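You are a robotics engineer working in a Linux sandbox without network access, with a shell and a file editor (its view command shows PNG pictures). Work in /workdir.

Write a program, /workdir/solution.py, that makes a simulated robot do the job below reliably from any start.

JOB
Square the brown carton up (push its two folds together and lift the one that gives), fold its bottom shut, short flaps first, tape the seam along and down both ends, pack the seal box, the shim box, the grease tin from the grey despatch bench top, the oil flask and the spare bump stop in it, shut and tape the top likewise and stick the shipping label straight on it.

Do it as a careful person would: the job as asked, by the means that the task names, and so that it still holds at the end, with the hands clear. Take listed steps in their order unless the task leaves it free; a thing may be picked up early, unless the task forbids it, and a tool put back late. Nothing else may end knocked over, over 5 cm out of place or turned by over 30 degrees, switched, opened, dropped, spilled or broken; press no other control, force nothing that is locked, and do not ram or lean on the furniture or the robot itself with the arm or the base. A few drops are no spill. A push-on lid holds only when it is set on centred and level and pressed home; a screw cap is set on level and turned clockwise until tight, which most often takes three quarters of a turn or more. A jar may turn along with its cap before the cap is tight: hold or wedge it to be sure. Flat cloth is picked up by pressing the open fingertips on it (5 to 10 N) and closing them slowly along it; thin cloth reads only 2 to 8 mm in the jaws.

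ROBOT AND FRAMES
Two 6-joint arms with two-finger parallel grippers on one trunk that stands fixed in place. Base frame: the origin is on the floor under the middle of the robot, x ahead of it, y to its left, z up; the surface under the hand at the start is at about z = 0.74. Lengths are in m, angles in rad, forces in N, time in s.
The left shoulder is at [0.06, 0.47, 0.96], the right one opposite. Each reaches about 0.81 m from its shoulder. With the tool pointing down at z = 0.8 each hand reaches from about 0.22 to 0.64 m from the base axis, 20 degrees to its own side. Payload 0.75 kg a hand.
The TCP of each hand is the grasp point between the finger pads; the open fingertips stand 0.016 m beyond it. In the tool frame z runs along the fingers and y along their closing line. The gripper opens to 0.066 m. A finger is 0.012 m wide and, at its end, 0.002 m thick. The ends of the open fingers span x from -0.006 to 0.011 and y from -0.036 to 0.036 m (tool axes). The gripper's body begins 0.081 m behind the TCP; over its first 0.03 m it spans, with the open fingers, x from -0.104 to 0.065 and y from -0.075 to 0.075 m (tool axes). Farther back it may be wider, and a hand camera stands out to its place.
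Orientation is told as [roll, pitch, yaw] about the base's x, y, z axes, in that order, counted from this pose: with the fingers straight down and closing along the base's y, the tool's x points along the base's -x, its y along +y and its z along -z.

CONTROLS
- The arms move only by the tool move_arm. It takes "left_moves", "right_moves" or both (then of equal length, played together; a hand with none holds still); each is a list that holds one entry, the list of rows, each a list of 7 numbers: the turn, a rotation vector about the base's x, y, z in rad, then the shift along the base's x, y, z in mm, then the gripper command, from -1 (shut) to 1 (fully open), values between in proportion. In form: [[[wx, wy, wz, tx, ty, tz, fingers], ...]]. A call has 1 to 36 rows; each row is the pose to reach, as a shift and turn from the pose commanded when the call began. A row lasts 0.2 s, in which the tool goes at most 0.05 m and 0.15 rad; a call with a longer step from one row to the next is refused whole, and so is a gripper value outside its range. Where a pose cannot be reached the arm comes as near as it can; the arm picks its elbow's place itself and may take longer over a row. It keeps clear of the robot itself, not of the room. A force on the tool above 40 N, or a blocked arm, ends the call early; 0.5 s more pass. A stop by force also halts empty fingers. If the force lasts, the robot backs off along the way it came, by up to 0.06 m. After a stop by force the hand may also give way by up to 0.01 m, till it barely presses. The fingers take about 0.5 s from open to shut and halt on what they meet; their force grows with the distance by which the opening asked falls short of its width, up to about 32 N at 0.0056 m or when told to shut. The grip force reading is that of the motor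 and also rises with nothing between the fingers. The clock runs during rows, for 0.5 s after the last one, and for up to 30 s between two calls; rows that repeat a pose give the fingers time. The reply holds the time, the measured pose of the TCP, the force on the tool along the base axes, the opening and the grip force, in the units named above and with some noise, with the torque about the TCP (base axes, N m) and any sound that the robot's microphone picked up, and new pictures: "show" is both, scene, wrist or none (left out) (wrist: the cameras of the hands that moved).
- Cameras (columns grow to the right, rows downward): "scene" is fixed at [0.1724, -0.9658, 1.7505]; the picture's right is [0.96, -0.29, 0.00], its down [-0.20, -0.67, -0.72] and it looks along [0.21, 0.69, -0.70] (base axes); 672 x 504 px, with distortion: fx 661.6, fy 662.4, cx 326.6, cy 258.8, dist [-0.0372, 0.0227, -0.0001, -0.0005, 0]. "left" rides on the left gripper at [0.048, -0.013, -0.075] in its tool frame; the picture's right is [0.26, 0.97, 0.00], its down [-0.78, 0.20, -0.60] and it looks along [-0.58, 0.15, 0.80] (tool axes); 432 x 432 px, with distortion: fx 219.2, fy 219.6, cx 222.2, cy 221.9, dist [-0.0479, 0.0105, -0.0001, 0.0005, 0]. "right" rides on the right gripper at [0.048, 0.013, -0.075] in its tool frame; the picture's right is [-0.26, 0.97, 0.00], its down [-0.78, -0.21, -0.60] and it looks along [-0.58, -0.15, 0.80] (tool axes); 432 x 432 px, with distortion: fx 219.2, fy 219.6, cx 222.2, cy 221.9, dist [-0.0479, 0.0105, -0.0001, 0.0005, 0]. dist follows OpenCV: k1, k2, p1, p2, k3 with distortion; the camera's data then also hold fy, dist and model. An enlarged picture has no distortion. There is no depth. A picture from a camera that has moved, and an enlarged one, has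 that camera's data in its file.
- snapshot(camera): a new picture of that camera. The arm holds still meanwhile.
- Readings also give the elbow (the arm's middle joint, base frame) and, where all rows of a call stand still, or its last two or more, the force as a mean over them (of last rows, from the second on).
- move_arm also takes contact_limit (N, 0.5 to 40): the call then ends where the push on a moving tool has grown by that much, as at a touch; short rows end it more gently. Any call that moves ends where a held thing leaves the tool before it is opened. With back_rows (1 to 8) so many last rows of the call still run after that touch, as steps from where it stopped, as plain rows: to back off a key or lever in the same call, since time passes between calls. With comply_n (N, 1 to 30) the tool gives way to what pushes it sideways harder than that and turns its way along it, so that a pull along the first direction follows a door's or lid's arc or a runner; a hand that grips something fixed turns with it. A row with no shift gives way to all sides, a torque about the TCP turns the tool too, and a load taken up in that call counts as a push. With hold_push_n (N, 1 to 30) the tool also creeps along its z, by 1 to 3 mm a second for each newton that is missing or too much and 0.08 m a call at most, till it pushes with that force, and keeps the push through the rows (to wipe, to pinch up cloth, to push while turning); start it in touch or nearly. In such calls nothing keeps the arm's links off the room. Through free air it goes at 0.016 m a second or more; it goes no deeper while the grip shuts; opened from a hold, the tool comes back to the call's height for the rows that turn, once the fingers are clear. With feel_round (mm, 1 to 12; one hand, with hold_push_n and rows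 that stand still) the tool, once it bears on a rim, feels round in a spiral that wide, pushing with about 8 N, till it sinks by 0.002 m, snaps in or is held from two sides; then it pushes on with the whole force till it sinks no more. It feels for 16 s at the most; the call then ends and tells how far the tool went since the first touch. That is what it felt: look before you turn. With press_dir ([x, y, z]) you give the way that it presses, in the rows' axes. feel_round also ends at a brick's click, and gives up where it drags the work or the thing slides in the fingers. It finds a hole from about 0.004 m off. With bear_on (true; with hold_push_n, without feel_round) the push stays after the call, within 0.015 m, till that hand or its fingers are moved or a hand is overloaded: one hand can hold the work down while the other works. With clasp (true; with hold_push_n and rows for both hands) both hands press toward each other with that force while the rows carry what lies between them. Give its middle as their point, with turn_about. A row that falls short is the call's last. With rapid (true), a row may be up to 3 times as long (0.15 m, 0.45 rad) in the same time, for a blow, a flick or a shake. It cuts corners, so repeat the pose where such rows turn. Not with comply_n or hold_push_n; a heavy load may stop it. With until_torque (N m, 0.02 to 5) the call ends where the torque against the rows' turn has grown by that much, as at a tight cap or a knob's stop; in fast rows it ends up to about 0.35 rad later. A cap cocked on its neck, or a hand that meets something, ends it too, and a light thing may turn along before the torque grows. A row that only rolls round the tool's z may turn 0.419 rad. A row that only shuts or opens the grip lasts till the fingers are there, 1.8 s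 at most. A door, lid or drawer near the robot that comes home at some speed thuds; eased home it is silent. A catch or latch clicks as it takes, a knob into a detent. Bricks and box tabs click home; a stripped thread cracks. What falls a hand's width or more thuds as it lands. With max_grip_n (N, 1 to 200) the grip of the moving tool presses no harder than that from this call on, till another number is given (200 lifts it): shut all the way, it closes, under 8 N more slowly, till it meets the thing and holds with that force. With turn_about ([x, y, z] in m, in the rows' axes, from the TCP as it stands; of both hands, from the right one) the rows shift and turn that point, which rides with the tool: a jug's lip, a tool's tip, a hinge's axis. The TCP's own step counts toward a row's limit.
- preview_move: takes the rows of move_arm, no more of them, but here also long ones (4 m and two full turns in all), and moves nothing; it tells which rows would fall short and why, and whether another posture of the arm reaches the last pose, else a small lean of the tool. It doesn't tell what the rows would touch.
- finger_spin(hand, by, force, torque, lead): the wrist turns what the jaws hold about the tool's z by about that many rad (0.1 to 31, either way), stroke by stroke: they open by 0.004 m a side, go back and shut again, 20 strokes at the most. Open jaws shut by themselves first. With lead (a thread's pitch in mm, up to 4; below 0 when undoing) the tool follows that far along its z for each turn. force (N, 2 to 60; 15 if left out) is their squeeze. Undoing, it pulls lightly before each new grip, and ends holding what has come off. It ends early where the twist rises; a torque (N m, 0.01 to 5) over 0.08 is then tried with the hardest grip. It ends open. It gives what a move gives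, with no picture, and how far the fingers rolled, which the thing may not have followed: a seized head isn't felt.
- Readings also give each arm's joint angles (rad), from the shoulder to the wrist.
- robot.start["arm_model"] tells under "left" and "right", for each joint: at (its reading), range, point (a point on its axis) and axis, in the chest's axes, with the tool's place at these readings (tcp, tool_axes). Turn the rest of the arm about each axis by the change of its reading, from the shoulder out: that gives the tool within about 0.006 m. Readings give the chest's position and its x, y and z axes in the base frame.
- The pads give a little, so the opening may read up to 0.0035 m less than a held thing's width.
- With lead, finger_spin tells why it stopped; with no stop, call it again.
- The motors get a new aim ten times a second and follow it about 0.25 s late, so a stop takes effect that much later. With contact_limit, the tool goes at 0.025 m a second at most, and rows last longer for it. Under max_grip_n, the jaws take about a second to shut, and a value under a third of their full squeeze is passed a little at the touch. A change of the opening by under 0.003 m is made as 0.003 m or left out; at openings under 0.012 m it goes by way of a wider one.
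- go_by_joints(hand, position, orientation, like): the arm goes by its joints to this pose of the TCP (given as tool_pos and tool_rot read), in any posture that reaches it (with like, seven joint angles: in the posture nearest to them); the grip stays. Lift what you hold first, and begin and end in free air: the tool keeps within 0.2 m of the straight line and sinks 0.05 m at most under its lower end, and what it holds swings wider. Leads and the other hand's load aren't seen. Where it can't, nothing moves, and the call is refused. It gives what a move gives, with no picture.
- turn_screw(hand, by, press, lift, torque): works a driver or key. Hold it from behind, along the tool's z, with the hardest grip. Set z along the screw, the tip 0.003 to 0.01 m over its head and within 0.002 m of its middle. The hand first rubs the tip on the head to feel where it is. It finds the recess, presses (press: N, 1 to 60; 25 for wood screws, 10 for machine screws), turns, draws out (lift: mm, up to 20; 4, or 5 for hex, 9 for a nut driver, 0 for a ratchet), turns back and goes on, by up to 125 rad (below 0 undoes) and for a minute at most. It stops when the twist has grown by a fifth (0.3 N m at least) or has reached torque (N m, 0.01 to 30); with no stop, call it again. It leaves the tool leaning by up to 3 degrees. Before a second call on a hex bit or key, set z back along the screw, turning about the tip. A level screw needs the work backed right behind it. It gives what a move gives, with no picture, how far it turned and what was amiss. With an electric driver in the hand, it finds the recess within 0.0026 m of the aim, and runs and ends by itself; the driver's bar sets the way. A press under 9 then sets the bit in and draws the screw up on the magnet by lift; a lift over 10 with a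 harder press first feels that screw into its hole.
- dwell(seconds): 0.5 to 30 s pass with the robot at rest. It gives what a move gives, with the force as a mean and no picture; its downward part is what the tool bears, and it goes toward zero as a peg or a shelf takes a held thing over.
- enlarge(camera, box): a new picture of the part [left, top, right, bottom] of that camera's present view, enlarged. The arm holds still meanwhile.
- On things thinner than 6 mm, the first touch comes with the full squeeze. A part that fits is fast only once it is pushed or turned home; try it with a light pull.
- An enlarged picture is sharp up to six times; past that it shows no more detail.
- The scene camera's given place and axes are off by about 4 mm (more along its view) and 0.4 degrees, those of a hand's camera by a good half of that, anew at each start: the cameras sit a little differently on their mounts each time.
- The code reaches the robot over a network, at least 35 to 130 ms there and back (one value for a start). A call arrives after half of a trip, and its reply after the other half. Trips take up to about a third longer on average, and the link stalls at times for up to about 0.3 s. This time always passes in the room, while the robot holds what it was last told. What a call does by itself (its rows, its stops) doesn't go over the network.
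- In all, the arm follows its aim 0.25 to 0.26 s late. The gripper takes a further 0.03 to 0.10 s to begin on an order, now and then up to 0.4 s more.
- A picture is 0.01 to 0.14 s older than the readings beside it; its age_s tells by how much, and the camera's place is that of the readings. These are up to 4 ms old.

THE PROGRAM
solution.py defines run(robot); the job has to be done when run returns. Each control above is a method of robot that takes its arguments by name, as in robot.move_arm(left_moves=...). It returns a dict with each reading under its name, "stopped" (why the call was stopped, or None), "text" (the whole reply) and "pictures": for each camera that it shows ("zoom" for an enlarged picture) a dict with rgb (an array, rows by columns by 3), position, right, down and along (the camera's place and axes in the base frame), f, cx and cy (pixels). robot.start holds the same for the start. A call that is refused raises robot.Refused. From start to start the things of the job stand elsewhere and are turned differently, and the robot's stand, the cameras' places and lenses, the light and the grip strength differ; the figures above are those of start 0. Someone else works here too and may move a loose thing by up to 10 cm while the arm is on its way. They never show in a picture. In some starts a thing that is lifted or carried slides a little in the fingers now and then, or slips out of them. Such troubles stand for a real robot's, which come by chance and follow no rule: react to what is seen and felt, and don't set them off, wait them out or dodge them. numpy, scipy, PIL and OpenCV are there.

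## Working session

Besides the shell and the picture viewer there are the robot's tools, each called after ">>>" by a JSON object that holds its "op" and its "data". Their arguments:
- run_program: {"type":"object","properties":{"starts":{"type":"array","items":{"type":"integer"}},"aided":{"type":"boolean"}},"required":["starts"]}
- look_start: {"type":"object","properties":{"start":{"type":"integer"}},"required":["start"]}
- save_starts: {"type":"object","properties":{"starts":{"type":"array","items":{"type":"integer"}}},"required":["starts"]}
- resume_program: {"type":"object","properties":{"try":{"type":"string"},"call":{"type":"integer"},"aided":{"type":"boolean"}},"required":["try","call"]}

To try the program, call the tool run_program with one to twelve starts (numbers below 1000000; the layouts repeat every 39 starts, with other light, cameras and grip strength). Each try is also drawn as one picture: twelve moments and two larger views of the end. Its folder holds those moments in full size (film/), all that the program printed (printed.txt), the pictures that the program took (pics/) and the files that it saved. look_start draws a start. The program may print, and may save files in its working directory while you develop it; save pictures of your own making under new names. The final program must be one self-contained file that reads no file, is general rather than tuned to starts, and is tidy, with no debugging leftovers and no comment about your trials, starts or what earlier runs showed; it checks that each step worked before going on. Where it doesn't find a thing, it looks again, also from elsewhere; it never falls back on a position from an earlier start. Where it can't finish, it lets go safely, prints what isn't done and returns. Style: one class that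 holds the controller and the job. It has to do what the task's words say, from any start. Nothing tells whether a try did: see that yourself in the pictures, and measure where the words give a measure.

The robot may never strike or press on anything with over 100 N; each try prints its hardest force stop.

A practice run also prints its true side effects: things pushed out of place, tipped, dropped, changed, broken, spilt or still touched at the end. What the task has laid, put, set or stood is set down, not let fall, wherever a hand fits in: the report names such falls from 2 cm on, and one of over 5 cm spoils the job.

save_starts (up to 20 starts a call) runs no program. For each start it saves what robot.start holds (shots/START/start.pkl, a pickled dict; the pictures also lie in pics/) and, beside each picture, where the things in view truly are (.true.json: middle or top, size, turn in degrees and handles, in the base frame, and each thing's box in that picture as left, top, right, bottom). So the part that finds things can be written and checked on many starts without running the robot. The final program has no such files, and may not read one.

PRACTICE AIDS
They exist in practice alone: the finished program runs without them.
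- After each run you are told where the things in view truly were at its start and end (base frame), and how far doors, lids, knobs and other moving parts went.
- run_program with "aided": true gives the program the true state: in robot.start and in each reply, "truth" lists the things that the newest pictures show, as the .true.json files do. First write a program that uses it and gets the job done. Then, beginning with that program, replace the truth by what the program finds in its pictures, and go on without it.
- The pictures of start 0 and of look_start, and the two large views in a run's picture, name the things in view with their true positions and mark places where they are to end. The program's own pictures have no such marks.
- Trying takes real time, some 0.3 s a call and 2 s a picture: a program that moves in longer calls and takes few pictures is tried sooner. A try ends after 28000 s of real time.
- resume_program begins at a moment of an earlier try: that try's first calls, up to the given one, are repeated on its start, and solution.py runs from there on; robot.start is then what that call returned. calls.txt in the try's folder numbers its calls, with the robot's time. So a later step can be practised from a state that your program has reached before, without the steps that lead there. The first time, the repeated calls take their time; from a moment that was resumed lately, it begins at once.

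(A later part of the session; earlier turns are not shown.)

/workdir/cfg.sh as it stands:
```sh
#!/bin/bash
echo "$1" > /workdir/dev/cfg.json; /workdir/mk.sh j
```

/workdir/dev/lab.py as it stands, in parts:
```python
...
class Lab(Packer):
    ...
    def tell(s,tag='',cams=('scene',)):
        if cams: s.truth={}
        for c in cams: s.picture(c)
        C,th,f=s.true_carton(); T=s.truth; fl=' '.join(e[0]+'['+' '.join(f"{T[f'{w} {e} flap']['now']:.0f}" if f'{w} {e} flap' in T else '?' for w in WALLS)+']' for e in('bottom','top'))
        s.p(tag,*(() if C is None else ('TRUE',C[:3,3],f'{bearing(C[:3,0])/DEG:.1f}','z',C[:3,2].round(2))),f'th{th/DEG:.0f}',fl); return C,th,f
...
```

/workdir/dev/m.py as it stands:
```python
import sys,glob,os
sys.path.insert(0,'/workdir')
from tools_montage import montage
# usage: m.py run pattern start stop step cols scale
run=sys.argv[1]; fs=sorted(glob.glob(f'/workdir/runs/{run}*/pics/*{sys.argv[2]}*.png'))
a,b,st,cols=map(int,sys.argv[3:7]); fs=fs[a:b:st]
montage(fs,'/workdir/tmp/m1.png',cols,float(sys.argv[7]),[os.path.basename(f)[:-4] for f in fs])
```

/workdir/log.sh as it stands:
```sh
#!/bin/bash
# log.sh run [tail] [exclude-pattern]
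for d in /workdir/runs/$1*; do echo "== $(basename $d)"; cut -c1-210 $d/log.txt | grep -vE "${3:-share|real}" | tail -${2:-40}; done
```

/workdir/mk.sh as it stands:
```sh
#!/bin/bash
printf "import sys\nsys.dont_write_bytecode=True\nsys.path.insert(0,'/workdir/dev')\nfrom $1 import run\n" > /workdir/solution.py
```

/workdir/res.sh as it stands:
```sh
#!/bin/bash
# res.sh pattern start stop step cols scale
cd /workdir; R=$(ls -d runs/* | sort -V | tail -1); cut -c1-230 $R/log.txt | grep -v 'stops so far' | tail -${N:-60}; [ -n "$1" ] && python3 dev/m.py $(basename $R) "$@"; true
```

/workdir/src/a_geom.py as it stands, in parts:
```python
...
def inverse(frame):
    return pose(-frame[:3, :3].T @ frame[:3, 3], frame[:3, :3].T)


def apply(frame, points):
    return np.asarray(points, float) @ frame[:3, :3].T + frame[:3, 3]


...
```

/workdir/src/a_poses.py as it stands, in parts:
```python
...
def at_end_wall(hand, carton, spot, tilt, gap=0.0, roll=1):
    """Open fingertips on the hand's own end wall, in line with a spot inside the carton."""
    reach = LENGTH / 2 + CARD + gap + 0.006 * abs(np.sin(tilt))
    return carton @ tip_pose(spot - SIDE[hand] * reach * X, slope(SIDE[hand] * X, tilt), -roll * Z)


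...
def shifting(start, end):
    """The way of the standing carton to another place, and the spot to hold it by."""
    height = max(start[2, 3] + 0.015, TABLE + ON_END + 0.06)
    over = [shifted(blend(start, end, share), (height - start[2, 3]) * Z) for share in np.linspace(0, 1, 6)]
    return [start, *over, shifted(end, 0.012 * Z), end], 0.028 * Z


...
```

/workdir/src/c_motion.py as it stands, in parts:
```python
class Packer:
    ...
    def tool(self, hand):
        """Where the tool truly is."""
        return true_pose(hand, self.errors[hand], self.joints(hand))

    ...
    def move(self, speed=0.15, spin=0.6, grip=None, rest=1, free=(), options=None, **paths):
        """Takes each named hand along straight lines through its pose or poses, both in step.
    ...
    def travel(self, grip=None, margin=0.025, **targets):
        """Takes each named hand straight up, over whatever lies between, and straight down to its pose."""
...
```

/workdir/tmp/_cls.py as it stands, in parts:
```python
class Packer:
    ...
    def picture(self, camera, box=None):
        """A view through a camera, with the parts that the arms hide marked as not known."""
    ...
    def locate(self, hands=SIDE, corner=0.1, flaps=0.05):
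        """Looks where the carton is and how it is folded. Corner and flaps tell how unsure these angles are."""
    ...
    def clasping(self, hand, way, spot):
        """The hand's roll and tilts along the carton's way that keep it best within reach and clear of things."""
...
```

>>> {"op": "run_program", "data": {"starts": [0,3], "aided": true}}

```text
start 0: the program ran to its end; ended at 344 s after 200 calls; force stops 0; side effects: none; picture: runs/058_start0/film.png
truly, at the start (base frame, m): brown carton middle [0.384, -0.157, 0.742], turned -57.0 degrees; seal box middle [0.587, 0.26, 0.756], turned -176.0 degrees; brown carton inside top [0.346, -0.181, 0.828], turned -57.0 degrees; shim box middle [0.296, 0.164, 0.751], turned -44.0 degrees; grease tin middle [0.374, 0.075, 0.753], turned -70.0 degrees; oil flask middle [0.383, 0.272, 0.755], turned -150.0 degrees; spare bump stop middle [0.506, 0.104, 0.76], turned -136.0 degrees; shipping label middle [0.638, 0.106, 0.815], turned -61.0 degrees; brown carton left wall middle [0.365, -0.128, 0.749], turned to 2.0 degrees (shut 90.0, open 0.0); brown carton left bottom flap middle [0.289, -0.176, 0.749], turned to 0.0 degrees (shut 90.0, open 0.0); brown carton front bottom flap middle [0.305, -0.208, 0.742], turned to 0.0 degrees (shut 90.0, open 0.0); brown carton left top flap middle [0.44, -0.079, 0.749], turned to 0.0 degrees (shut 90.0, open 0.0); brown carton front top flap middle [0.463, -0.107, 0.742], turned to 0.0 degrees (shut 90.0, open 0.0); brown carton back wall middle [0.475, -0.3, 0.752], turned to 178.0 degrees (shut 90.0, open 0.0); brown carton back bottom flap middle [0.396, -0.351, 0.752], turned to 0.0 degrees (shut 90.0, open 0.0); brown carton back top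 flap middle [0.554, -0.25, 0.752], turned to 0.0 degrees (shut 90.0, open 0.0)
truly, at the end (base frame, m): brown carton middle [0.284, -0.052, 0.876], turned -85.0 degrees; seal box middle [0.587, 0.26, 0.756], turned -176.0 degrees; brown carton inside top [0.37, -0.044, 0.921], turned -85.0 degrees; shim box middle [0.469, 0.244, 0.751], turned -28.0 degrees; grease tin middle [0.263, 0.217, 0.753], turned 166.0 degrees; spare bump stop middle [0.529, 0.364, 0.76], turned -122.0 degrees; shipping label middle [0.638, 0.106, 0.815], turned -61.0 degrees; brown carton left bottom flap middle [0.359, 0.073, 0.966], turned to 0.0 degrees (shut 90.0, open 0.0); brown carton left wall middle [0.359, 0.073, 0.876], turned to 86.5 degrees (shut 90.0, open 0.0); brown carton front bottom flap middle [0.284, -0.052, 0.97], turned to 0.1 degrees (shut 90.0, open 0.0); brown carton right bottom flap middle [0.382, -0.17, 0.966], turned to -0.0 degrees (shut 90.0, open 0.0); brown carton left top flap middle [0.359, 0.073, 0.787], turned to -0.0 degrees (shut 90.0, open 0.0); brown carton back bottom flap middle [0.457, -0.046, 0.97], turned to -0.0 degrees (shut 90.0, open 0.0); brown carton right wall middle [0.382, -0.17, 0.876], turned to 86.5 degrees (shut 90.0, open 0.0); brown carton back wall middle [0.457, -0.046, 0.876], turned to 93.5 degrees (shut 90.0, open 0.0); brown carton front top flap middle [0.284, -0.052, 0.783], turned to 0.4 degrees (shut 90.0, open 0.0)
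truly, parts that move: brown carton left wall turns from 90 (shut) to 0 (open) degrees: 2 at the start, 2 to 135 on the way, 86.5 at the end; brown carton left bottom flap turns from 90 (shut) to 0 (open) degrees: 0 at the start, 0 to 0 on the way, 0 at the end; brown carton front bottom flap turns from 90 (shut) to 0 (open) degrees: 0 at the start, 0 to 0.1 on the way, 0.1 at the end; brown carton left top flap turns from 90 (shut) to 0 (open) degrees: 0 at the start, 0 to 0 on the way, -0 at the end; brown carton front top flap turns from 90 (shut) to 0 (open) degrees: 0 at the start, 0 to 0.4 on the way, 0.4 at the end; brown carton back wall turns from 90 (shut) to 0 (open) degrees: 178 at the start, 45 to 178 on the way, 93.5 at the end; brown carton back bottom flap turns from 90 (shut) to 0 (open) degrees: 0 at the start, 0 to 0 on the way, -0 at the end; brown carton back top flap turns from 90 (shut) to 0 (open) degrees: 0 at the start, 0 to 0 on the way, 0 at the end

start 3: the program ran to its end; ended at 118 s after 70 calls; force stops 0; side effects: none; picture: runs/058_start3/film.png
truly, at the start (base frame, m): brown carton middle [0.413, -0.203, 0.742], turned -71.0 degrees; seal box middle [0.341, 0.18, 0.756], turned -15.0 degrees; brown carton inside top [0.371, -0.218, 0.828], turned -71.0 degrees; shim box middle [0.399, 0.025, 0.751], turned -159.0 degrees; grease tin middle [0.483, 0.064, 0.753], turned -72.0 degrees; oil flask middle [0.467, 0.162, 0.755], turned 20.0 degrees; spare bump stop middle [0.582, -0.059, 0.76], turned 164.0 degrees; shipping label middle [0.671, 0.111, 0.815], turned -110.0 degrees; brown carton back wall middle [0.47, -0.363, 0.752], turned to 178.0 degrees (shut 90.0, open 0.0); brown carton back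 top flap middle [0.558, -0.332, 0.752], turned to 0.0 degrees (shut 90.0, open 0.0); brown carton right wall middle [0.482, -0.396, 0.745], turned to 2.0 degrees (shut 90.0, open 0.0); brown carton back bottom flap middle [0.381, -0.394, 0.752], turned to 0.0 degrees (shut 90.0, open 0.0); brown carton right top flap middle [0.566, -0.366, 0.745], turned to -0.0 degrees (shut 90.0, open 0.0); brown carton left wall middle [0.402, -0.17, 0.749], turned to 2.0 degrees (shut 90.0, open 0.0); brown carton front top flap middle [0.502, -0.172, 0.742], turned to 0.0 degrees (shut 90.0, open 0.0); brown carton right bottom flap middle [0.397, -0.426, 0.745], turned to -0.0 degrees (shut 90.0, open 0.0)
truly, at the end (base frame, m): seal box middle [0.47, 0.303, 0.756], turned -23.0 degrees; brown carton inside top [0.371, -0.218, 0.828], turned -71.0 degrees; shim box middle [0.399, 0.025, 0.751], turned -159.0 degrees; grease tin middle [0.483, 0.064, 0.753], turned -72.0 degrees; oil flask middle [0.465, 0.162, 0.755], turned 20.0 degrees; spare bump stop middle [0.582, -0.059, 0.76], turned 164.0 degrees; shipping label middle [0.671, 0.111, 0.815], turned -110.0 degrees; label feeder middle [0.695, 0.102, 0.777], turned -110.0 degrees; brown carton left top flap middle [0.486, -0.14, 0.749], turned to 0.0 degrees (shut 90.0, open 0.0); brown carton back bottom flap middle [0.381, -0.394, 0.752], turned to 0.0 degrees (shut 90.0, open 0.0); brown carton left wall middle [0.402, -0.17, 0.749], turned to 2.0 degrees (shut 90.0, open 0.0); brown carton front top flap middle [0.502, -0.172, 0.742], turned to 0.0 degrees (shut 90.0, open 0.0); brown carton right bottom flap middle [0.397, -0.426, 0.745], turned to -0.0 degrees (shut 90.0, open 0.0); brown carton back wall middle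 [0.47, -0.363, 0.752], turned to 178.0 degrees (shut 90.0, open 0.0); brown carton right wall middle [0.482, -0.396, 0.745], turned to 2.0 degrees (shut 90.0, open 0.0); brown carton left bottom flap middle [0.317, -0.2, 0.749], turned to 0.0 degrees (shut 90.0, open 0.0)
truly, parts that move: brown carton back wall turns from 90 (shut) to 0 (open) degrees: 178 at the start, 178 to 178 on the way, 178 at the end; brown carton back top flap turns from 90 (shut) to 0 (open) degrees: 0 at the start, 0 to 0 on the way, 0 at the end; brown carton right wall turns from 90 (shut) to 0 (open) degrees: 2 at the start, 2 to 2 on the way, 2 at the end; brown carton back bottom flap turns from 90 (shut) to 0 (open) degrees: 0 at the start, 0 to 0 on the way, 0 at the end; brown carton right top flap turns from 90 (shut) to 0 (open) degrees: -0 at the start, -0 to -0 on the way, -0 at the end; brown carton left wall turns from 90 (shut) to 0 (open) degrees: 2 at the start, 2 to 2 on the way, 2 at the end; brown carton front top flap turns from 90 (shut) to 0 (open) degrees: 0 at the start, 0 to 0 on the way, 0 at the end; brown carton right bottom flap turns from 90 (shut) to 0 (open) degrees: -0 at the start, -0 to -0 on the way, -0 at the end
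```

```bash
cd /workdir; ./log.sh 058 75 "share|real|find"
```

```text
== 058_start0
[46 90] plan (0.35,0.06,-90) (0.38,-0.08,-38) (0.35,-0.03,-83) edges 0.24 0.39 t 1.7 ['shim box', 'grease tin', 'oil flask', 'spare bump stop']
[47 99] CK survey 47
[57 113] set_down left oil flask [0.413 0.34 ]
[72 135] set_down left shim box [0.474 0.24 ]
[87 158] set_down left spare bump stop [0.528 0.36 ]
[103 183] set_down left grease tin [0.272 0.22 ]
[110 197] CK clear 110
[120 218] locate [ 0.382 -0.146] -63 err [ 5. -6. -1. -0.] moved [32. -1. 27.] th 2/2 [0 0 0 0] [0 0 0 0 0 0 0 0]
[129 232] locate [ 0.375 -0.146] -85 err [ 4. -6. -1. -0.] moved [25. -1.  5.] th 2/2 [0 0 0 0] [0 0 0 0 0 0 0 0]
[130 234] CK drag 130
[132 238]   drag 0.2615 L [ 0.359 -0.007  0.774] e[-1.  1. -2.] F[0 1 4] o0.0659 R [ 0.384 -0.274  0.777] e[ 0. -0.  0.] F[3 1 4] o0.0659
[133 241]   drag 0.2558 L [ 0.364 -0.014  0.768] e[ 4. -5. -3.] F[-6 10  9] o0.0659 R [ 0.383 -0.275  0.767] e[-2. -1. -4.] F[-6 -5  8] o0.0659
[134 242]   drag 0.2537 L [ 0.36  -0.013  0.764] e[12. -6. -6.] F[ 5 -6  2] o0.0655 R [ 0.363 -0.273  0.77 ] e[15.  0. -0.] F[ 8 -1  4] o0.0651
[135 244]   drag 0.2501 L [ 0.352 -0.014  0.815] e[  4.  -7. -16.] F[ 1  0 -7] o0.0659 R [ 0.349 -0.27   0.821] e[  1.   3. -10.] F[-1  1 -6] o0.0659
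[139 246] locate [ 0.365 -0.144] -88 err [ 4. -6. -1. -0.] moved [15.  1.  2.] th 2/2 [0 0 0 0] [0 0 0 0 0 0 0 0]
[141 253]   open_blank 0.4451 L [0.357 0.086 0.764] e[ 1.  1. -0.] F[ 1 -2  2] o0.0659 R [ 0.373 -0.374  0.77 ] e[-1. -0.  0.] F[-5  0  4] o0.0659
[142 254]   open_blank 0.4455 L [0.355 0.086 0.753] e[-1.  0. -0.] F[-5  6  4] o0.0659 R [ 0.375 -0.375  0.759] e[ 1. -1. -0.] F[-6  0  5] o0.0659
[143 256]   open_blank 0.4188 L [0.361 0.072 0.755] e[4. 8. 1.] F[-9 16  9] o0.0659 R [ 0.379 -0.362  0.758] e[  6. -12.  -1.] F[  6 -10  -5] o0.0659
[144 257]   open_blank 0.4185 L [0.362 0.072 0.755] e[4. 7. 3.] F[-3 11 15] o0.0659 R [ 0.383 -0.361  0.774] e[ 10. -18.  -1.] F[  7 -13  -7] o0.0659
[145 258]   open_blank 0.4189 L [0.362 0.072 0.755] e[5. 7. 3.] F[-4 11 18] o0.0659 R [ 0.384 -0.36   0.792] e[ 11. -24.  -1.] F[  7 -16  -5] o0.0659
[146 260]   open_blank 0.4127 L [0.362 0.073 0.755] e[5. 8. 3.] F[-4 11 18] o0.0659 R [ 0.383 -0.35   0.815] e[ 10. -20.  -0.] F[  6 -15  -3] o0.0659
[147 261]   open_blank 0.4043 L [0.363 0.074 0.755] e[6. 9. 3.] F[-3 12 18] o0.0659 R [ 0.383 -0.336  0.844] e[ 11. -18.   2.] F[  0 -13   0] o0.0659
[148 263]   open_blank 0.3859 L [0.366 0.076 0.753] e[9. 8. 1.] F[ 6  0 -4] o0.0659 R [ 0.377 -0.307  0.88 ] e[ 5. -6.  2.] F[-1 -4 -4] o0.0659
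[149 264]   open_blank 0.3605 L [0.361 0.074 0.752] e[4. 4. 1.] F[ 4 -1 -5] o0.0659 R [ 0.374 -0.273  0.906] e[ 4. -4.  1.] F[ 0 -4 -3] o0.0659
[150 266]   open_blank 0.3294 L [0.36  0.072 0.751] e[ 3.  2. -0.] F[1 0 3] o0.0659 R [ 0.372 -0.231  0.923] e[ 4. -3.  1.] F[ 0 -3 -6] o0.0659
[151 269]   open_blank 0.4109 L [0.357 0.072 0.755] e[1. 0. 0.] F[-7  6  2] o0.0659 R [ 0.375 -0.347  0.832] e[ 2. -1.  1.] F[2 1 3] o0.0659
[152 271]   open_blank 0.4700 L [0.356 0.093 0.784] e[-0. -1.  2.] F[ 7 -8 -6] o0.0659 R [ 0.376 -0.386  0.859] e[ 1. -0. -0.] F[-1  0 -7] o0.0659
[157 276] locate [ 0.367 -0.144] -87 err [ 4. -7. -1. -0.] moved [ 1. -4.  0.] th 20/20 [0 0 0 1] [0 0 0 0 0 0 0 0]
[160 285]   overbend 0.3980 L [0.356 0.084 0.763] e[ 0. -1. -0.] F[-4  4  5] o0.0659 R [ 0.379 -0.33   0.807] e[ 1. -1. -0.] F[2 0 4] o0.0659
[161 288]   overbend 0.3640 L [0.359 0.072 0.755] e[ 2.  2. -0.] F[-6  8  5] o0.0659 R [ 0.376 -0.306  0.807] e[-0. -1. -0.] F[-5 -5  4] o0.0659
[162 291]   overbend 0.2545 L [0.365 0.077 0.753] e[ 8.  6. -1.] F[-2  8  4] o0.0659 R [ 0.374 -0.141  0.915] e[ 5. -2.  8.] F[ -8 -10   8] o0.0659
[163 294]   overbend 0.3344 L [0.349 0.213 0.936] e[-1.  0.  1.] F[ 1  0 -6] o0.0659 R [ 0.374 -0.138  0.915] e[5. 1. 7.] F[-3 -5  8] o0.0659
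[164 297]   overbend 0.2286 L [0.35  0.212 0.937] e[-0.  0.  2.] F[ 1 -1 -5] o0.0659 R [ 0.373 -0.023  0.873] e[ 9.  2. 20.] F[ -5 -11  20] o0.0659
[165 300]   overbend 0.3436 L [0.35  0.212 0.937] e[-0.  0.  3.] F[ 2 -1 -4] o0.0659 R [ 0.37  -0.149  0.932] e[0. 0. 1.] F[ 9  8 -3] o0.0659
[166 301]   overbend 0.3969 L [0.35  0.212 0.938] e[0. 0. 3.] F[ 1 -1 -4] o0.0659 R [ 0.371 -0.199  0.99 ] e[-1.  0.  0.] F[ 1  1 -6] o0.0659
[170 306] locate [ 0.37  -0.047] -87 err [ 5. -5. -0. -0.] moved [ 6. 35. -0.] th 77/77 [ 0 -1  1  1] [0 0 0 0 0 0 0 0]
[171 308] CK square 171
[174 316]   carry 0.2821 L [0.346 0.103 0.852] e[ 0. -0. -2.] F[-4  3  3] o0.0659 R [ 0.359 -0.211  0.854] e[-1.  0.  0.] F[-5 -1  5] o0.0659
[176 316]    film TRUE [ 0.365 -0.042  0.827] -87.3 z [-1.   -0.05 -0.  ] th77 b[? -0 -0 -0] t[? -0 0 -0]
[176 316]       tips [-130.   26.   15.] [152.  28.  17.]
[177 317]   carry 0.2669 L [0.347 0.096 0.854] e[ 1.  1. -0.] F[-3  2  0] o0.0659 R [ 0.36  -0.203  0.854] e[ 0. -0. -1.] F[-5 -2 -1] o0.0659
[178 317]    film TRUE [ 0.365 -0.042  0.827] -87.3 z [-1.   -0.05 -0.  ] th77 b[? -0 -0 -0] t[? -0 0 -0]
[178 317]       tips [-122.   28.   14.] [145.  27.  16.]
[179 321]   carry 0.2487 L [0.354 0.086 0.856] e[ 8. -9.  1.] F[-5 10  6] o0.0659 R [ 0.366 -0.195  0.854] e[ 6.  8. -0.] F[-3 -7 -3] o0.0659
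[180 321]    film TRUE [ 0.372 -0.05   0.829] -87.4 z [-1.   -0.05  0.  ] th90 b[? -0 -0 -0] t[? -0 0 -0]
[180 321]       tips [-120.   27.   14.] [129.  26.  15.]
[181 322]   carry 0.2489 L [0.364 0.086 0.909] e[10. -9. -3.] F[-1  7 -9] o0.0659 R [ 0.377 -0.194  0.912] e[9. 8. 0.] F[ 2 -8 -8] o0.0659
[182 322]    film TRUE [ 0.374 -0.049  0.881] -86.7 z [-0.96 -0.05  0.27] th89 b[? -0 -0 -0] t[? -0 ? -0]
[182 322]       tips [-119.   29.   13.] [130.  26.  14.]
[183 324]   carry 0.2500 L [0.382 0.087 0.946] e[11. -9. -5.] F[-2 10 -7] o0.0659 R [ 0.396 -0.195  0.95 ] e[12.  7. -1.] F[-1 -9 -7] o0.0659
[184 324]    film TRUE [ 0.376 -0.05   0.92 ] -85.8 z [-0.71 -0.04  0.71] th88 b[? -0 -0 -0] t[? -0 ? -0]
[184 324]       tips [-119.   32.   11.] [131.  28.  15.]
[185 326]   carry 0.2500 L [0.394 0.087 0.935] e[  8. -10.  -3.] F[-7 10  1] o0.0659 R [ 0.409 -0.195  0.939] e[10.  6.  1.] F[-6 -8  3] o0.0659
[186 326]    film TRUE [ 0.373 -0.05   0.918] -85.1 z [-0.26 -0.01  0.97] th86 b[? -0 -0 -0] t[? -0 ? -0]
[186 326]       tips [-119.   36.   12.] [131.  29.  15.]
[187 327]   carry 0.2503 L [0.4   0.088 0.912] e[ 8. -9. -2.] F[-7 10  4] o0.0659 R [ 0.413 -0.194  0.914] e[8. 7. 1.] F[-5 -8  4] o0.0659
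[188 327]    film TRUE [ 0.374 -0.05   0.9  ] -85.5 z [ 0. -0.  1.] th87 b[? -0 -0 -0] t[? -0 ? -0]
[188 327]       tips [-120.   37.   13.] [131.  29.  17.]
[189 329]   carry 0.2501 L [0.401 0.087 0.891] e[  9. -10.  -2.] F[-7 10  5] o0.0659 R [ 0.414 -0.194  0.894] e[9. 6. 1.] F[-6 -9  5] o0.0659
[190 329]    film TRUE [ 0.374 -0.05   0.881] -85.5 z [0. 0. 1.] th87 b[? -0 -0 -0] t[? -0 ? -0]
[190 329]       tips [-119.   37.   13.] [131.  30.  16.]
[191 331]   carry 0.2877 L [0.391 0.108 0.894] e[  1. -19.   1.] F[ 6 -3 -7] o0.0659 R [ 0.408 -0.211  0.895] e[ 1. 19.  1.] F[ 7  2 -8] o0.0659
[192 331]    film TRUE [ 0.37  -0.049  0.876] -84.6 z [-0. -0.  1.] th86 b[? -0 -0 0] t[? -0 ? -0]
[192 331]       tips [-138.   35.   21.] [149.  22.  21.]
[198 339] locate [ 0.377 -0.054] -85 err [ 6. -5. -0. -0.] moved [ 7. -7.  3.] th 87/86 [-1 -1  0  1] [0 0 0 0 0 0 0 0]
[199 341] CK stand 199
[200 344] END
== 058_start3
[43 71] plan (0.39,0.06,-82) (0.38,-0.08,-38) (0.41,0.01,-75) edges 0.28 0.35 t 1.9 ['seal box', 'shim box', 'grease tin', 'oil flask', 'spare bump stop']
[44 80] CK survey 44
[54 94] set_down left seal box [0.468 0.3  ]
[70 118] text ['stopped in row 5 (left hand): the held thing left the tool; the commanded pose is now the measured one']
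[70 118] RECOVER a move was stopped (stopped in row 5 (left hand): the held thing left the tool; the commanded pose is now the measured one) ['clear_bench', 'park', 'take_item', 'move', 'play']
[70 118] L [0.46  0.156 0.844] e[0. 0. 0.] F[-3  3 -1] o0.0143 R [ 0.258 -0.481  1.059] e[0. 0. 0.] F[ 0  0 -1] o0.0661
```

```bash
cd /workdir; ./cfg.sh '{"resume":["058_start0","stand"],"stop":"bottom","fatal":true,"verbose":["bottom"],"film":["fold_short_flaps","fold_long_flaps","run_tape"]}'
```

```text
(no output)
```

>>> {"op": "resume_program", "data": {"try": "058_start0", "call": 199, "aided": true}}

```text
start 0: the program ran to its end; ended at 358 s after 11 calls; force stops 0; side effects: w carton right is still touched; w carton left is still touched; w carton left bottom is still touched; picture: runs/059_start0/film.png
truly, at the start (base frame, m): brown carton middle [0.384, -0.157, 0.742], turned -57.0 degrees; seal box middle [0.587, 0.26, 0.756], turned -176.0 degrees; brown carton inside top [0.346, -0.181, 0.828], turned -57.0 degrees; shim box middle [0.296, 0.164, 0.751], turned -44.0 degrees; grease tin middle [0.374, 0.075, 0.753], turned -70.0 degrees; oil flask middle [0.383, 0.272, 0.755], turned -150.0 degrees; spare bump stop middle [0.506, 0.104, 0.76], turned -136.0 degrees; shipping label middle [0.638, 0.106, 0.815], turned -61.0 degrees; brown carton left wall middle [0.365, -0.128, 0.749], turned to 2.0 degrees (shut 90.0, open 0.0); brown carton left bottom flap middle [0.289, -0.176, 0.749], turned to 0.0 degrees (shut 90.0, open 0.0); brown carton front bottom flap middle [0.305, -0.208, 0.742], turned to 0.0 degrees (shut 90.0, open 0.0); brown carton left top flap middle [0.44, -0.079, 0.749], turned to 0.0 degrees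 (shut 90.0, open 0.0); brown carton front top flap middle [0.463, -0.107, 0.742], turned to 0.0 degrees (shut 90.0, open 0.0); brown carton back wall middle [0.475, -0.3, 0.752], turned to 178.0 degrees (shut 90.0, open 0.0); brown carton back bottom flap middle [0.396, -0.351, 0.752], turned to 0.0 degrees (shut 90.0, open 0.0); brown carton back top flap middle [0.554, -0.25, 0.752], turned to 0.0 degrees (shut 90.0, open 0.0)
truly, at the end (base frame, m): brown carton middle [0.31, -0.161, 0.876], turned -2.0 degrees; seal box middle [0.587, 0.26, 0.756], turned -176.0 degrees; brown carton inside top [0.313, -0.074, 0.921], turned -2.0 degrees; shim box middle [0.469, 0.244, 0.751], turned -28.0 degrees; grease tin middle [0.263, 0.217, 0.753], turned 166.0 degrees; oil flask middle [0.414, 0.345, 0.755], turned 158.0 degrees; spare bump stop middle [0.529, 0.364, 0.76], turned -122.0 degrees; shipping label middle [0.638, 0.106, 0.815], turned -61.0 degrees; brown carton right bottom flap middle [0.486, -0.098, 0.966], turned to -0.0 degrees (shut 90.0, open 0.0); brown carton right wall middle [0.486, -0.098, 0.876], turned to 51.7 degrees (shut 90.0, open 0.0); brown carton left bottom flap middle [0.243, -0.089, 0.966], turned to 0.0 degrees (shut 90.0, open 0.0); brown carton left wall middle [0.243, -0.089, 0.876], turned to 51.7 degrees (shut 90.0, open 0.0); brown carton back bottom flap middle [0.419, -0.027, 0.97], turned to -0.0 degrees (shut 90.0, open 0.0); brown carton back wall middle [0.419, -0.027, 0.876], turned to 128.3 degrees (shut 90.0, open 0.0); brown carton front bottom flap middle [0.31, -0.161, 0.97], turned to 0.1 degrees (shut 90.0, open 0.0); brown carton right top flap middle [0.486, -0.098, 0.787], turned to -0.0 degrees (shut 90.0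, open 0.0)
truly, parts that move: brown carton left wall turns from 90 (shut) to 0 (open) degrees: 2 at the start, 2 to 135 on the way, 51.7 at the end; brown carton left bottom flap turns from 90 (shut) to 0 (open) degrees: 0 at the start, 0 to 0 on the way, 0 at the end; brown carton front bottom flap turns from 90 (shut) to 0 (open) degrees: 0 at the start, 0 to 0.1 on the way, 0.1 at the end; brown carton left top flap turns from 90 (shut) to 0 (open) degrees: 0 at the start, 0 to 0 on the way, -0 at the end; brown carton front top flap turns from 90 (shut) to 0 (open) degrees: 0 at the start, 0 to 0.3 on the way, 0.3 at the end; brown carton back wall turns from 90 (shut) to 0 (open) degrees: 178 at the start, 45 to 178 on the way, 128.3 at the end; brown carton back bottom flap turns from 90 (shut) to 0 (open) degrees: 0 at the start, 0 to 0 on the way, -0 at the end; brown carton back top flap turns from 90 (shut) to 0 (open) degrees: 0 at the start, 0 to 0 on the way, 0 at the end
```

```bash
cd /workdir; ./log.sh 059 120 "share|real|tips"
```

```text
== 059_start0
[203 342] locate [ 0.377 -0.054] -85 err [ 6. -5. -0. -0.] moved [0. 0. 0.] th 87/86 [ 0 -1  0  1] [0 0 0 0 0 0 0 0]
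[210 358] RECOVER the carton is not between the hands ['attempt', 'to_work_place', 'shift', 'carry', 'check']
[210 358] L [ 0.279 -0.041  0.932] e[ 11. -45.  12.] F[-7 11 14] o0.0659 R [ 0.478 -0.136  0.933] e[-7. 29. 14.] F[12  2 18] o0.0659
```

```bash
cd /workdir; ./cfg.sh '{"resume":["058_start0","stand"],"stop":"place1","fatal":true,"verbose":["place1"],"film":["carry"],"split":{"carry":2}}'
```

```text
(no output)
```

>>> {"op": "resume_program", "data": {"try": "058_start0", "call": 199, "aided": true}}

```text
start 0: the program ran to its end; ended at 361 s after 22 calls; force stops 0; side effects: w carton right is still touched; w carton left is still touched; picture: runs/060_start0/film.png
truly, at the start (base frame, m): brown carton middle [0.384, -0.157, 0.742], turned -57.0 degrees; seal box middle [0.587, 0.26, 0.756], turned -176.0 degrees; brown carton inside top [0.346, -0.181, 0.828], turned -57.0 degrees; shim box middle [0.296, 0.164, 0.751], turned -44.0 degrees; grease tin middle [0.374, 0.075, 0.753], turned -70.0 degrees; oil flask middle [0.383, 0.272, 0.755], turned -150.0 degrees; spare bump stop middle [0.506, 0.104, 0.76], turned -136.0 degrees; shipping label middle [0.638, 0.106, 0.815], turned -61.0 degrees; brown carton left wall middle [0.365, -0.128, 0.749], turned to 2.0 degrees (shut 90.0, open 0.0); brown carton left bottom flap middle [0.289, -0.176, 0.749], turned to 0.0 degrees (shut 90.0, open 0.0); brown carton front bottom flap middle [0.305, -0.208, 0.742], turned to 0.0 degrees (shut 90.0, open 0.0); brown carton left top flap middle [0.44, -0.079, 0.749], turned to 0.0 degrees (shut 90.0, open 0.0); brown carton front top flap middle [0.463, -0.107, 0.742], turned to 0.0 degrees (shut 90.0, open 0.0); brown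 carton back wall middle [0.475, -0.3, 0.752], turned to 178.0 degrees (shut 90.0, open 0.0); brown carton back bottom flap middle [0.396, -0.351, 0.752], turned to 0.0 degrees (shut 90.0, open 0.0); brown carton back top flap middle [0.554, -0.25, 0.752], turned to 0.0 degrees (shut 90.0, open 0.0)
truly, at the end (base frame, m): brown carton middle [0.303, -0.17, 0.876], turned 0.0 degrees; seal box middle [0.587, 0.26, 0.756], turned -176.0 degrees; brown carton inside top [0.304, -0.084, 0.921], turned 0.0 degrees; shim box middle [0.469, 0.244, 0.751], turned -28.0 degrees; grease tin middle [0.263, 0.217, 0.753], turned 166.0 degrees; oil flask middle [0.414, 0.345, 0.755], turned 158.0 degrees; spare bump stop middle [0.529, 0.364, 0.76], turned -122.0 degrees; shipping label middle [0.638, 0.106, 0.815], turned -61.0 degrees; brown carton right bottom flap middle [0.478, -0.104, 0.966], turned to -0.0 degrees (shut 90.0, open 0.0); brown carton right wall middle [0.478, -0.104, 0.876], turned to 51.6 degrees (shut 90.0, open 0.0); brown carton left bottom flap middle [0.235, -0.1, 0.966], turned to 0.0 degrees (shut 90.0, open 0.0); brown carton left wall middle [0.235, -0.1, 0.876], turned to 51.7 degrees (shut 90.0, open 0.0); brown carton back bottom flap middle [0.409, -0.034, 0.97], turned to -0.0 degrees (shut 90.0, open 0.0); brown carton back wall middle [0.409, -0.034, 0.876], turned to 128.4 degrees (shut 90.0, open 0.0); brown carton front bottom flap middle [0.303, -0.17, 0.97], turned to 0.1 degrees (shut 90.0, open 0.0); brown carton right top flap middle [0.478, -0.104, 0.786], turned to -0.0 degrees (shut 90.0, open 0.0)
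truly, parts that move: brown carton left wall turns from 90 (shut) to 0 (open) degrees: 2 at the start, 2 to 86.5 on the way, 51.7 at the end; brown carton left bottom flap turns from 90 (shut) to 0 (open) degrees: 0 at the start, 0 to 0 on the way, 0 at the end; brown carton front bottom flap turns from 90 (shut) to 0 (open) degrees: 0 at the start, 0 to 0.1 on the way, 0.1 at the end; brown carton left top flap turns from 90 (shut) to 0 (open) degrees: 0 at the start, 0 to 0 on the way, -0 at the end; brown carton front top flap turns from 90 (shut) to 0 (open) degrees: 0 at the start, 0 to 0 on the way, 0 at the end; brown carton back wall turns from 90 (shut) to 0 (open) degrees: 178 at the start, 93.5 to 178 on the way, 128.4 at the end; brown carton back bottom flap turns from 90 (shut) to 0 (open) degrees: 0 at the start, 0 to 0 on the way, -0 at the end; brown carton back top flap turns from 90 (shut) to 0 (open) degrees: 0 at the start, 0 to 0 on the way, 0 at the end
```

```bash
cd /workdir; ./res.sh zoom 0 8 1 4 0.55
```

```text
[203 342] locate [ 0.377 -0.054] -85 err [ 6. -5. -0. -0.] moved [0. 0. 0.] th 87/86 [ 0 -1  0  1] [0 0 0 0 0 0 0 0]
[203 342]   share 0.74
[206 349]   carry 0.2793 L [0.364 0.091 0.919] e[-0. -0.  0.] F[-6  6  0] o0.0659 R [ 0.388 -0.198  0.919] e[-2.  1. -0.] F[-7 -5  1] o0.0659
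[207 349]    film TRUE [ 0.37  -0.049  0.876] -84.6 z [-0. -0.  1.] th86 b[0 -0 -0 0] t[? -0 ? -0]
[207 349]       tips [-135.    6.   28.] [145.   3.  28.]
[208 350]   carry 0.2672 L [0.365 0.084 0.92 ] e[0. 1. 0.] F[-6  7 -1] o0.0659 R [ 0.39  -0.192  0.919] e[ 1. -1. -0.] F[-8 -5  0] o0.0659
[209 350]    film TRUE [ 0.37  -0.049  0.876] -84.6 z [-0. -0.  1.] th86 b[0 -0 -0 0] t[? -0 ? -0]
[209 350]       tips [-128.    7.   28.] [139.   6.  28.]
[210 354]   carry 0.2351 L [0.367 0.067 0.92 ] e[  3. -16.   1.] F[-6  7 -1] o0.0659 R [ 0.39  -0.177  0.918] e[ 1. 14. -1.] F[-7 -5  0] o0.0659
[211 354]    film TRUE [ 0.354 -0.052  0.876] -59.8 z [-0. -0.  1.] th65 b[? -0 -0 0] t[? -0 ? -0]
[211 354]       tips [-92.  69.  28.] [122. -29.  26.]
[212 355]   carry 0.2261 L [0.345 0.053 0.935] e[  2. -21.   0.] F[ 8 -9 -2] o0.0659 R [ 0.412 -0.173  0.935] e[ 1. 19.  0.] F[-9 -6  0] o0.0659
[213 355]    film TRUE [ 0.355 -0.06   0.876] -45.8 z [-0.  0.  1.] th60 b[0 -0 -0 0] t[? -0 ? ?]
[213 355]       tips [-84.  69.  43.] [116. -35.  43.]
[214 357]   carry 0.2176 L [0.305 0.016 0.934] e[  5. -29.  -0.] F[-5 10 -1] o0.0659 R [ 0.449 -0.16   0.935] e[-3. 25.  1.] F[-11  -5  -1] o0.0659
[215 357]    film TRUE [ 0.357 -0.077  0.876] -23.8 z [0. 0. 1.] th56 b[0 -0 -0 0] t[? -0 ? ?]
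[215 357]       tips [-81.  62.  43.] [114. -36.  43.]
[216 358]   carry 0.2128 L [ 0.279 -0.029  0.934] e[ 11. -34.  -0.] F[-4 10 -1] o0.0659 R [ 0.475 -0.134  0.935] e[-10.  31.   1.] F[-14  -9  -2] o0.0659
[217 358]    film TRUE [ 0.356 -0.099  0.876] -2.1 z [-0.  0.  1.] th54 b[0 -0 -0 0] t[? -0 ? ?]
[217 358]       tips [-76.  63.  42.] [116. -28.  44.]
[218 359]   carry 0.2118 L [ 0.279 -0.031  0.932] e[ 11. -36.   1.] F[0 1 5] o0.0659 R [ 0.476 -0.133  0.935] e[-9. 32.  4.] F[14  5 15] o0.0659
[219 359]    film TRUE [ 0.356 -0.099  0.876] -1.6 z [-0.  0.  1.] th53 b[0 -0 -0 0] t[? -0 ? ?]
[219 359]       tips [-75.  62.  41.] [116. -28.  43.]
[220 360]   carry 0.2091 L [ 0.28  -0.037  0.932] e[ 13. -42.  12.] F[-6  9 14] o0.0659 R [ 0.476 -0.135  0.935] e[-8. 30. 16.] F[13  2 22] o0.0659
[221 360]    film TRUE [ 0.356 -0.102  0.876] -0.4 z [-0.  0.  1.] th52 b[0 -0 -0 0] t[? -0 ? ?]
[221 360]       tips [-73.  61.  41.] [116. -29.  44.]
[221 360] RECOVER the carton is not between the hands ['attempt', 'to_work_place', 'shift', 'carry', 'check']
[221 360] L [ 0.28  -0.037  0.932] e[ 13. -42.  12.] F[-6  9 14] o0.0659 R [ 0.476 -0.135  0.935] e[-8. 30. 16.] F[13  2 22] o0.0659
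```

View /workdir/tmp/m1.png

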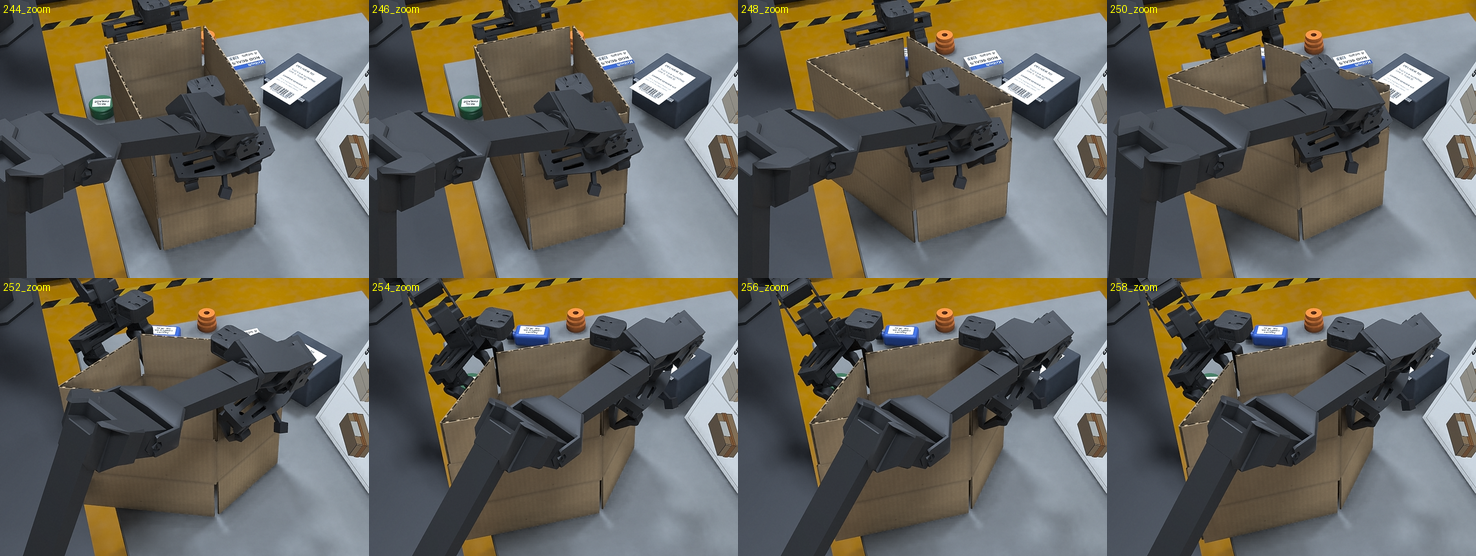

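```bash
cd /workdir; ./log.sh 053 44 "share|real"; grep -B1 -A12 "clasp" runs/027*/log.txt | cut -c1-170 | head -60
```

```text
== 053_start21
[163 288]   carry L [0.36  0.121 0.855] e[2. 1. 0.] F[-3  2  4] o0.0661 R [ 0.322 -0.194  0.854] e[-1.  1. -1.] F[-3 -1 -6] o0.0661
[165 288]    film TRUE [ 0.363 -0.034  0.826] -98.0 z [-0.99  0.14  0.  ] th77 b[1 -0 0 0] t[? -0 -1 7]
[165 288]       tips [-138.   28.   20.] [147.  27.  21.]
[166 290]   carry L [0.358 0.111 0.852] e[-0. -1. -3.] F[-3  2  6] o0.0661 R [ 0.325 -0.186  0.856] e[ 0. -0.  1.] F[-4 -2 -8] o0.0661
[167 290]    film TRUE [ 0.363 -0.034  0.826] -98.0 z [-0.99  0.14  0.  ] th77 b[1 -0 0 0] t[? -0 -1 7]
[167 290]       tips [-127.   25.   22.] [140.  29.  19.]
[168 294]   carry L [0.366 0.103 0.854] e[ 8. -8. -1.] F[-4 10  6] o0.0661 R [ 0.333 -0.176  0.857] e[ 8. 10.  2.] F[-4 -9 -2] o0.0661
[169 294]    film TRUE [ 0.37  -0.04   0.829] -98.6 z [-0.99  0.15  0.  ] th90 b[1 -0 0 0] t[? -0 -1 7]
[169 294]       tips [-125.   25.   21.] [124.  29.  19.]
[170 295]   carry L [0.366 0.103 0.875] e[ 8. -8. -2.] F[  4   3 -10] o0.0658 R [ 0.332 -0.176  0.876] e[ 8. 10. -1.] F[  4  -5 -10] o0.0658
[171 295]    film TRUE [ 0.37  -0.04   0.848] -98.9 z [-0.99  0.15  0.01] th91 b[1 -0 0 0] t[? -0 -1 7]
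[171 295]       tips [-125.   25.   21.] [124.  29.  19.]
[172 296]   carry L [0.38  0.103 0.91 ] e[14. -7. -4.] F[ 0 10 -8] o0.0658 R [ 0.341 -0.175  0.909] e[ 9. 12. -3.] F[ 1 -7 -9] o0.0658
[173 296]    film TRUE [ 0.373 -0.039  0.878] -100.2 z [-0.95  0.17  0.27] th91 b[? -0 0 0] t[? -0 ? 7]
[173 296]       tips [-126.   26.   21.] [123.  29.  19.]
[174 297]   carry L [0.39  0.103 0.936] e[16. -7. -5.] F[ 1 10 -8] o0.0661 R [ 0.35  -0.175  0.933] e[ 9. 13. -4.] F[ -3 -10  -9] o0.0661
[175 297]    film TRUE [ 0.374 -0.038  0.9  ] -100.5 z [-0.85  0.15  0.51] th92 b[? -0 0 0] t[? -0 -1 7]
[175 297]       tips [-126.   26.   21.] [123.  29.  18.]
[176 299]   carry L [0.4   0.102 0.951] e[16. -6. -4.] F[ 0 10 -6] o0.0661 R [ 0.359 -0.176  0.947] e[10. 13. -4.] F[-3 -9 -8] o0.0661
[177 299]    film TRUE [ 0.374 -0.037  0.915] -100.5 z [-0.69  0.13  0.71] th92 b[? -0 0 0] t[? -0 -1 7]
[177 299]       tips [-126.   27.   21.] [124.  30.  18.]
[178 300]   carry L [0.397 0.089 0.956] e[  4. -18.  -1.] F[-7  3  2] o0.0661 R [ 0.364 -0.172  0.949] e[ 7. 18. -2.] F[-5 -3  3] o0.0661
[179 300]    film TRUE [ 0.314 -0.027  0.907] -73.5 z [-0.54 -0.11  0.84] th68 b[? 0 0 0] t[? -0 -1 6]
[179 300]       tips [-70. 118. -18.] [140.  31.  24.]
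[180 301]   carry L [0.399 0.074 0.944] e[ -3. -31.  -1.] F[-7  2  2] o0.0661 R [ 0.368 -0.162  0.94 ] e[ 4. 29.  1.] F[-6 -4  3] o0.0661
[181 301]    film TRUE [ 0.283 -0.015  0.894] -68.2 z [-0.69 -0.28  0.67] th71 b[? -0 0 ?] t[0 -0 -1 6]
[181 301]       tips [-26. 124. -69.] [154.  57.   9.]
[182 302]   carry L [0.406 0.065 0.919] e[ -3. -39.  -0.] F[-6  4  3] o0.0661 R [ 0.376 -0.155  0.914] e[ 7. 37.  1.] F[-5 -3  5] o0.0661
[183 302]    film TRUE [ 0.283 -0.014  0.894] -68.1 z [-0.69 -0.28  0.67] th72 b[? -0 0 ?] t[0 -0 -1 6]
[183 302]       tips [-14. 107. -86.] [152.  45. -16.]
[184 304]   carry L [0.41  0.06  0.896] e[  1. -45.  -3.] F[-5  6  5] o0.0658 R [ 0.381 -0.144  0.895] e[11. 49.  1.] F[-5 -6  5] o0.0661
[185 304]    film TRUE [ 0.281 -0.005  0.896] -67.4 z [-0.6  -0.25  0.76] th63 b[? -0 0 ?] t[-1 -0 2 6]
[185 304]       tips [  3. 102. -91.] [152.  36. -29.]
[185 304] RECOVER the carton is not between the hands ['attempt', 'stand_up', 'carry', 'check']
[185 304] L [0.41  0.06  0.896] e[  1. -45.  -3.] F[-5  6  5] o0.0658 R [ 0.381 -0.144  0.895] e[11. 49.  1.] F[-5 -6  5] o0.0661
```

```bash
cd /workdir; cat > dev/p1.py <<'E'
def shift(s,place,force):
    way,spot=shifting(s.carton,place)
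    for h in SIDE: r,t=s.clasping(h,way,spot); s.p(h,r,np.round(np.array(t)/DEG))
    for tilt,F in((10,3),(35,3),(50,3),(63,3)):
        hands=lambda gap:{h:at_end_wall(h,s.carton,spot,tilt*DEG,gap,1) for h in SIDE}
        try: s.travel(grip={"left": 1, "right": 1}, **hands(0.022))
        except Trouble as e: s.p(tilt,e); continue
        s.move(free=SIDE, **hands(0.008)); s.move(speed=0.02, rest=0, **hands(0))
        for k in range(4):
            s.move(rest=5, options=dict(hold_push_n=F,clasp=True), **hands(0)); s.truth={}; s.picture('left'); s.picture('right'); C,th,f=s.tell(f'tilt {tilt}',())
            s.p('      tips',*[(apply(inverse(C)@s.tool(h),FINGERTIP)*1e3).round(0) for h in SIDE])
            if th<76*DEG: raise KeyboardInterrupt
        s.move(speed=0.06, free=SIDE, **hands(0.04)); s.locate()
J.shift=shift
E
./cfg.sh '{"resume":["058_start0","stand"],"stop":"place1","fatal":true,"verbose":["place1"],"patch":"p1"}'
```

```text
(no output)
```

>>> {"op": "resume_program", "data": {"try": "058_start0", "call": 199, "aided": true}}

```text
start 0: the program ran to its end; ended at 400 s after 59 calls; force stops 0; side effects: w carton right is still touched; w carton left is still touched; picture: runs/061_start0/film.png
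truly, at the start (base frame, m): brown carton middle [0.384, -0.157, 0.742], turned -57.0 degrees; seal box middle [0.587, 0.26, 0.756], turned -176.0 degrees; brown carton inside top [0.346, -0.181, 0.828], turned -57.0 degrees; shim box middle [0.296, 0.164, 0.751], turned -44.0 degrees; grease tin middle [0.374, 0.075, 0.753], turned -70.0 degrees; oil flask middle [0.383, 0.272, 0.755], turned -150.0 degrees; spare bump stop middle [0.506, 0.104, 0.76], turned -136.0 degrees; shipping label middle [0.638, 0.106, 0.815], turned -61.0 degrees; brown carton left wall middle [0.365, -0.128, 0.749], turned to 2.0 degrees (shut 90.0, open 0.0); brown carton left bottom flap middle [0.289, -0.176, 0.749], turned to 0.0 degrees (shut 90.0, open 0.0); brown carton front bottom flap middle [0.305, -0.208, 0.742], turned to 0.0 degrees (shut 90.0, open 0.0); brown carton left top flap middle [0.44, -0.079, 0.749], turned to 0.0 degrees (shut 90.0, open 0.0); brown carton front top flap middle [0.463, -0.107, 0.742], turned to 0.0 degrees (shut 90.0, open 0.0); brown carton back wall middle [0.475, -0.3, 0.752], turned to 178.0 degrees (shut 90.0, open 0.0); brown carton back bottom flap middle [0.396, -0.351, 0.752], turned to 0.0 degrees (shut 90.0, open 0.0); brown carton back top flap middle [0.554, -0.25, 0.752], turned to 0.0 degrees (shut 90.0, open 0.0)
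truly, at the end (base frame, m): brown carton middle [0.284, -0.065, 0.876], turned -65.0 degrees; seal box middle [0.587, 0.26, 0.756], turned -176.0 degrees; brown carton inside top [0.363, -0.029, 0.921], turned -65.0 degrees; grease tin middle [0.263, 0.217, 0.753], turned 166.0 degrees; spare bump stop middle [0.529, 0.364, 0.76], turned -122.0 degrees; shipping label middle [0.638, 0.106, 0.815], turned -61.0 degrees; brown carton right wall middle [0.421, -0.165, 0.876], turned to 72.1 degrees (shut 90.0, open 0.0); brown carton right bottom flap middle [0.421, -0.165, 0.966], turned to -0.0 degrees (shut 90.0, open 0.0); brown carton left wall middle [0.32, 0.057, 0.876], turned to 72.1 degrees (shut 90.0, open 0.0); brown carton left bottom flap middle [0.32, 0.057, 0.966], turned to 0.0 degrees (shut 90.0, open 0.0); brown carton right top flap middle [0.421, -0.165, 0.787], turned to -0.0 degrees (shut 90.0, open 0.0); brown carton left top flap middle [0.32, 0.057, 0.787], turned to -0.0 degrees (shut 90.0, open 0.0); brown carton back wall middle [0.456, -0.043, 0.876], turned to 107.9 degrees (shut 90.0, open 0.0); brown carton back bottom flap middle [0.456, -0.043, 0.97], turned to -0.0 degrees (shut 90.0, open 0.0); brown carton front bottom flap middle [0.284, -0.065, 0.97], turned to 0.1 degrees (shut 90.0, open 0.0); brown carton back top flap middle [0.456, -0.043, 0.783], turned to 0.5 degrees (shut 90.0, open 0.0)
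truly, parts that move: brown carton left wall turns from 90 (shut) to 0 (open) degrees: 2 at the start, 2 to 88.9 on the way, 72.1 at the end; brown carton left bottom flap turns from 90 (shut) to 0 (open) degrees: 0 at the start, 0 to 0 on the way, 0 at the end; brown carton front bottom flap turns from 90 (shut) to 0 (open) degrees: 0 at the start, 0 to 0.1 on the way, 0.1 at the end; brown carton left top flap turns from 90 (shut) to 0 (open) degrees: 0 at the start, 0 to 0 on the way, -0 at the end; brown carton front top flap turns from 90 (shut) to 0 (open) degrees: 0 at the start, 0 to 0.1 on the way, 0.1 at the end; brown carton back wall turns from 90 (shut) to 0 (open) degrees: 178 at the start, 91.1 to 178 on the way, 107.9 at the end; brown carton back bottom flap turns from 90 (shut) to 0 (open) degrees: 0 at the start, 0 to 0 on the way, -0 at the end; brown carton back top flap turns from 90 (shut) to 0 (open) degrees: 0 at the start, 0 to 0.5 on the way, 0.5 at the end
```

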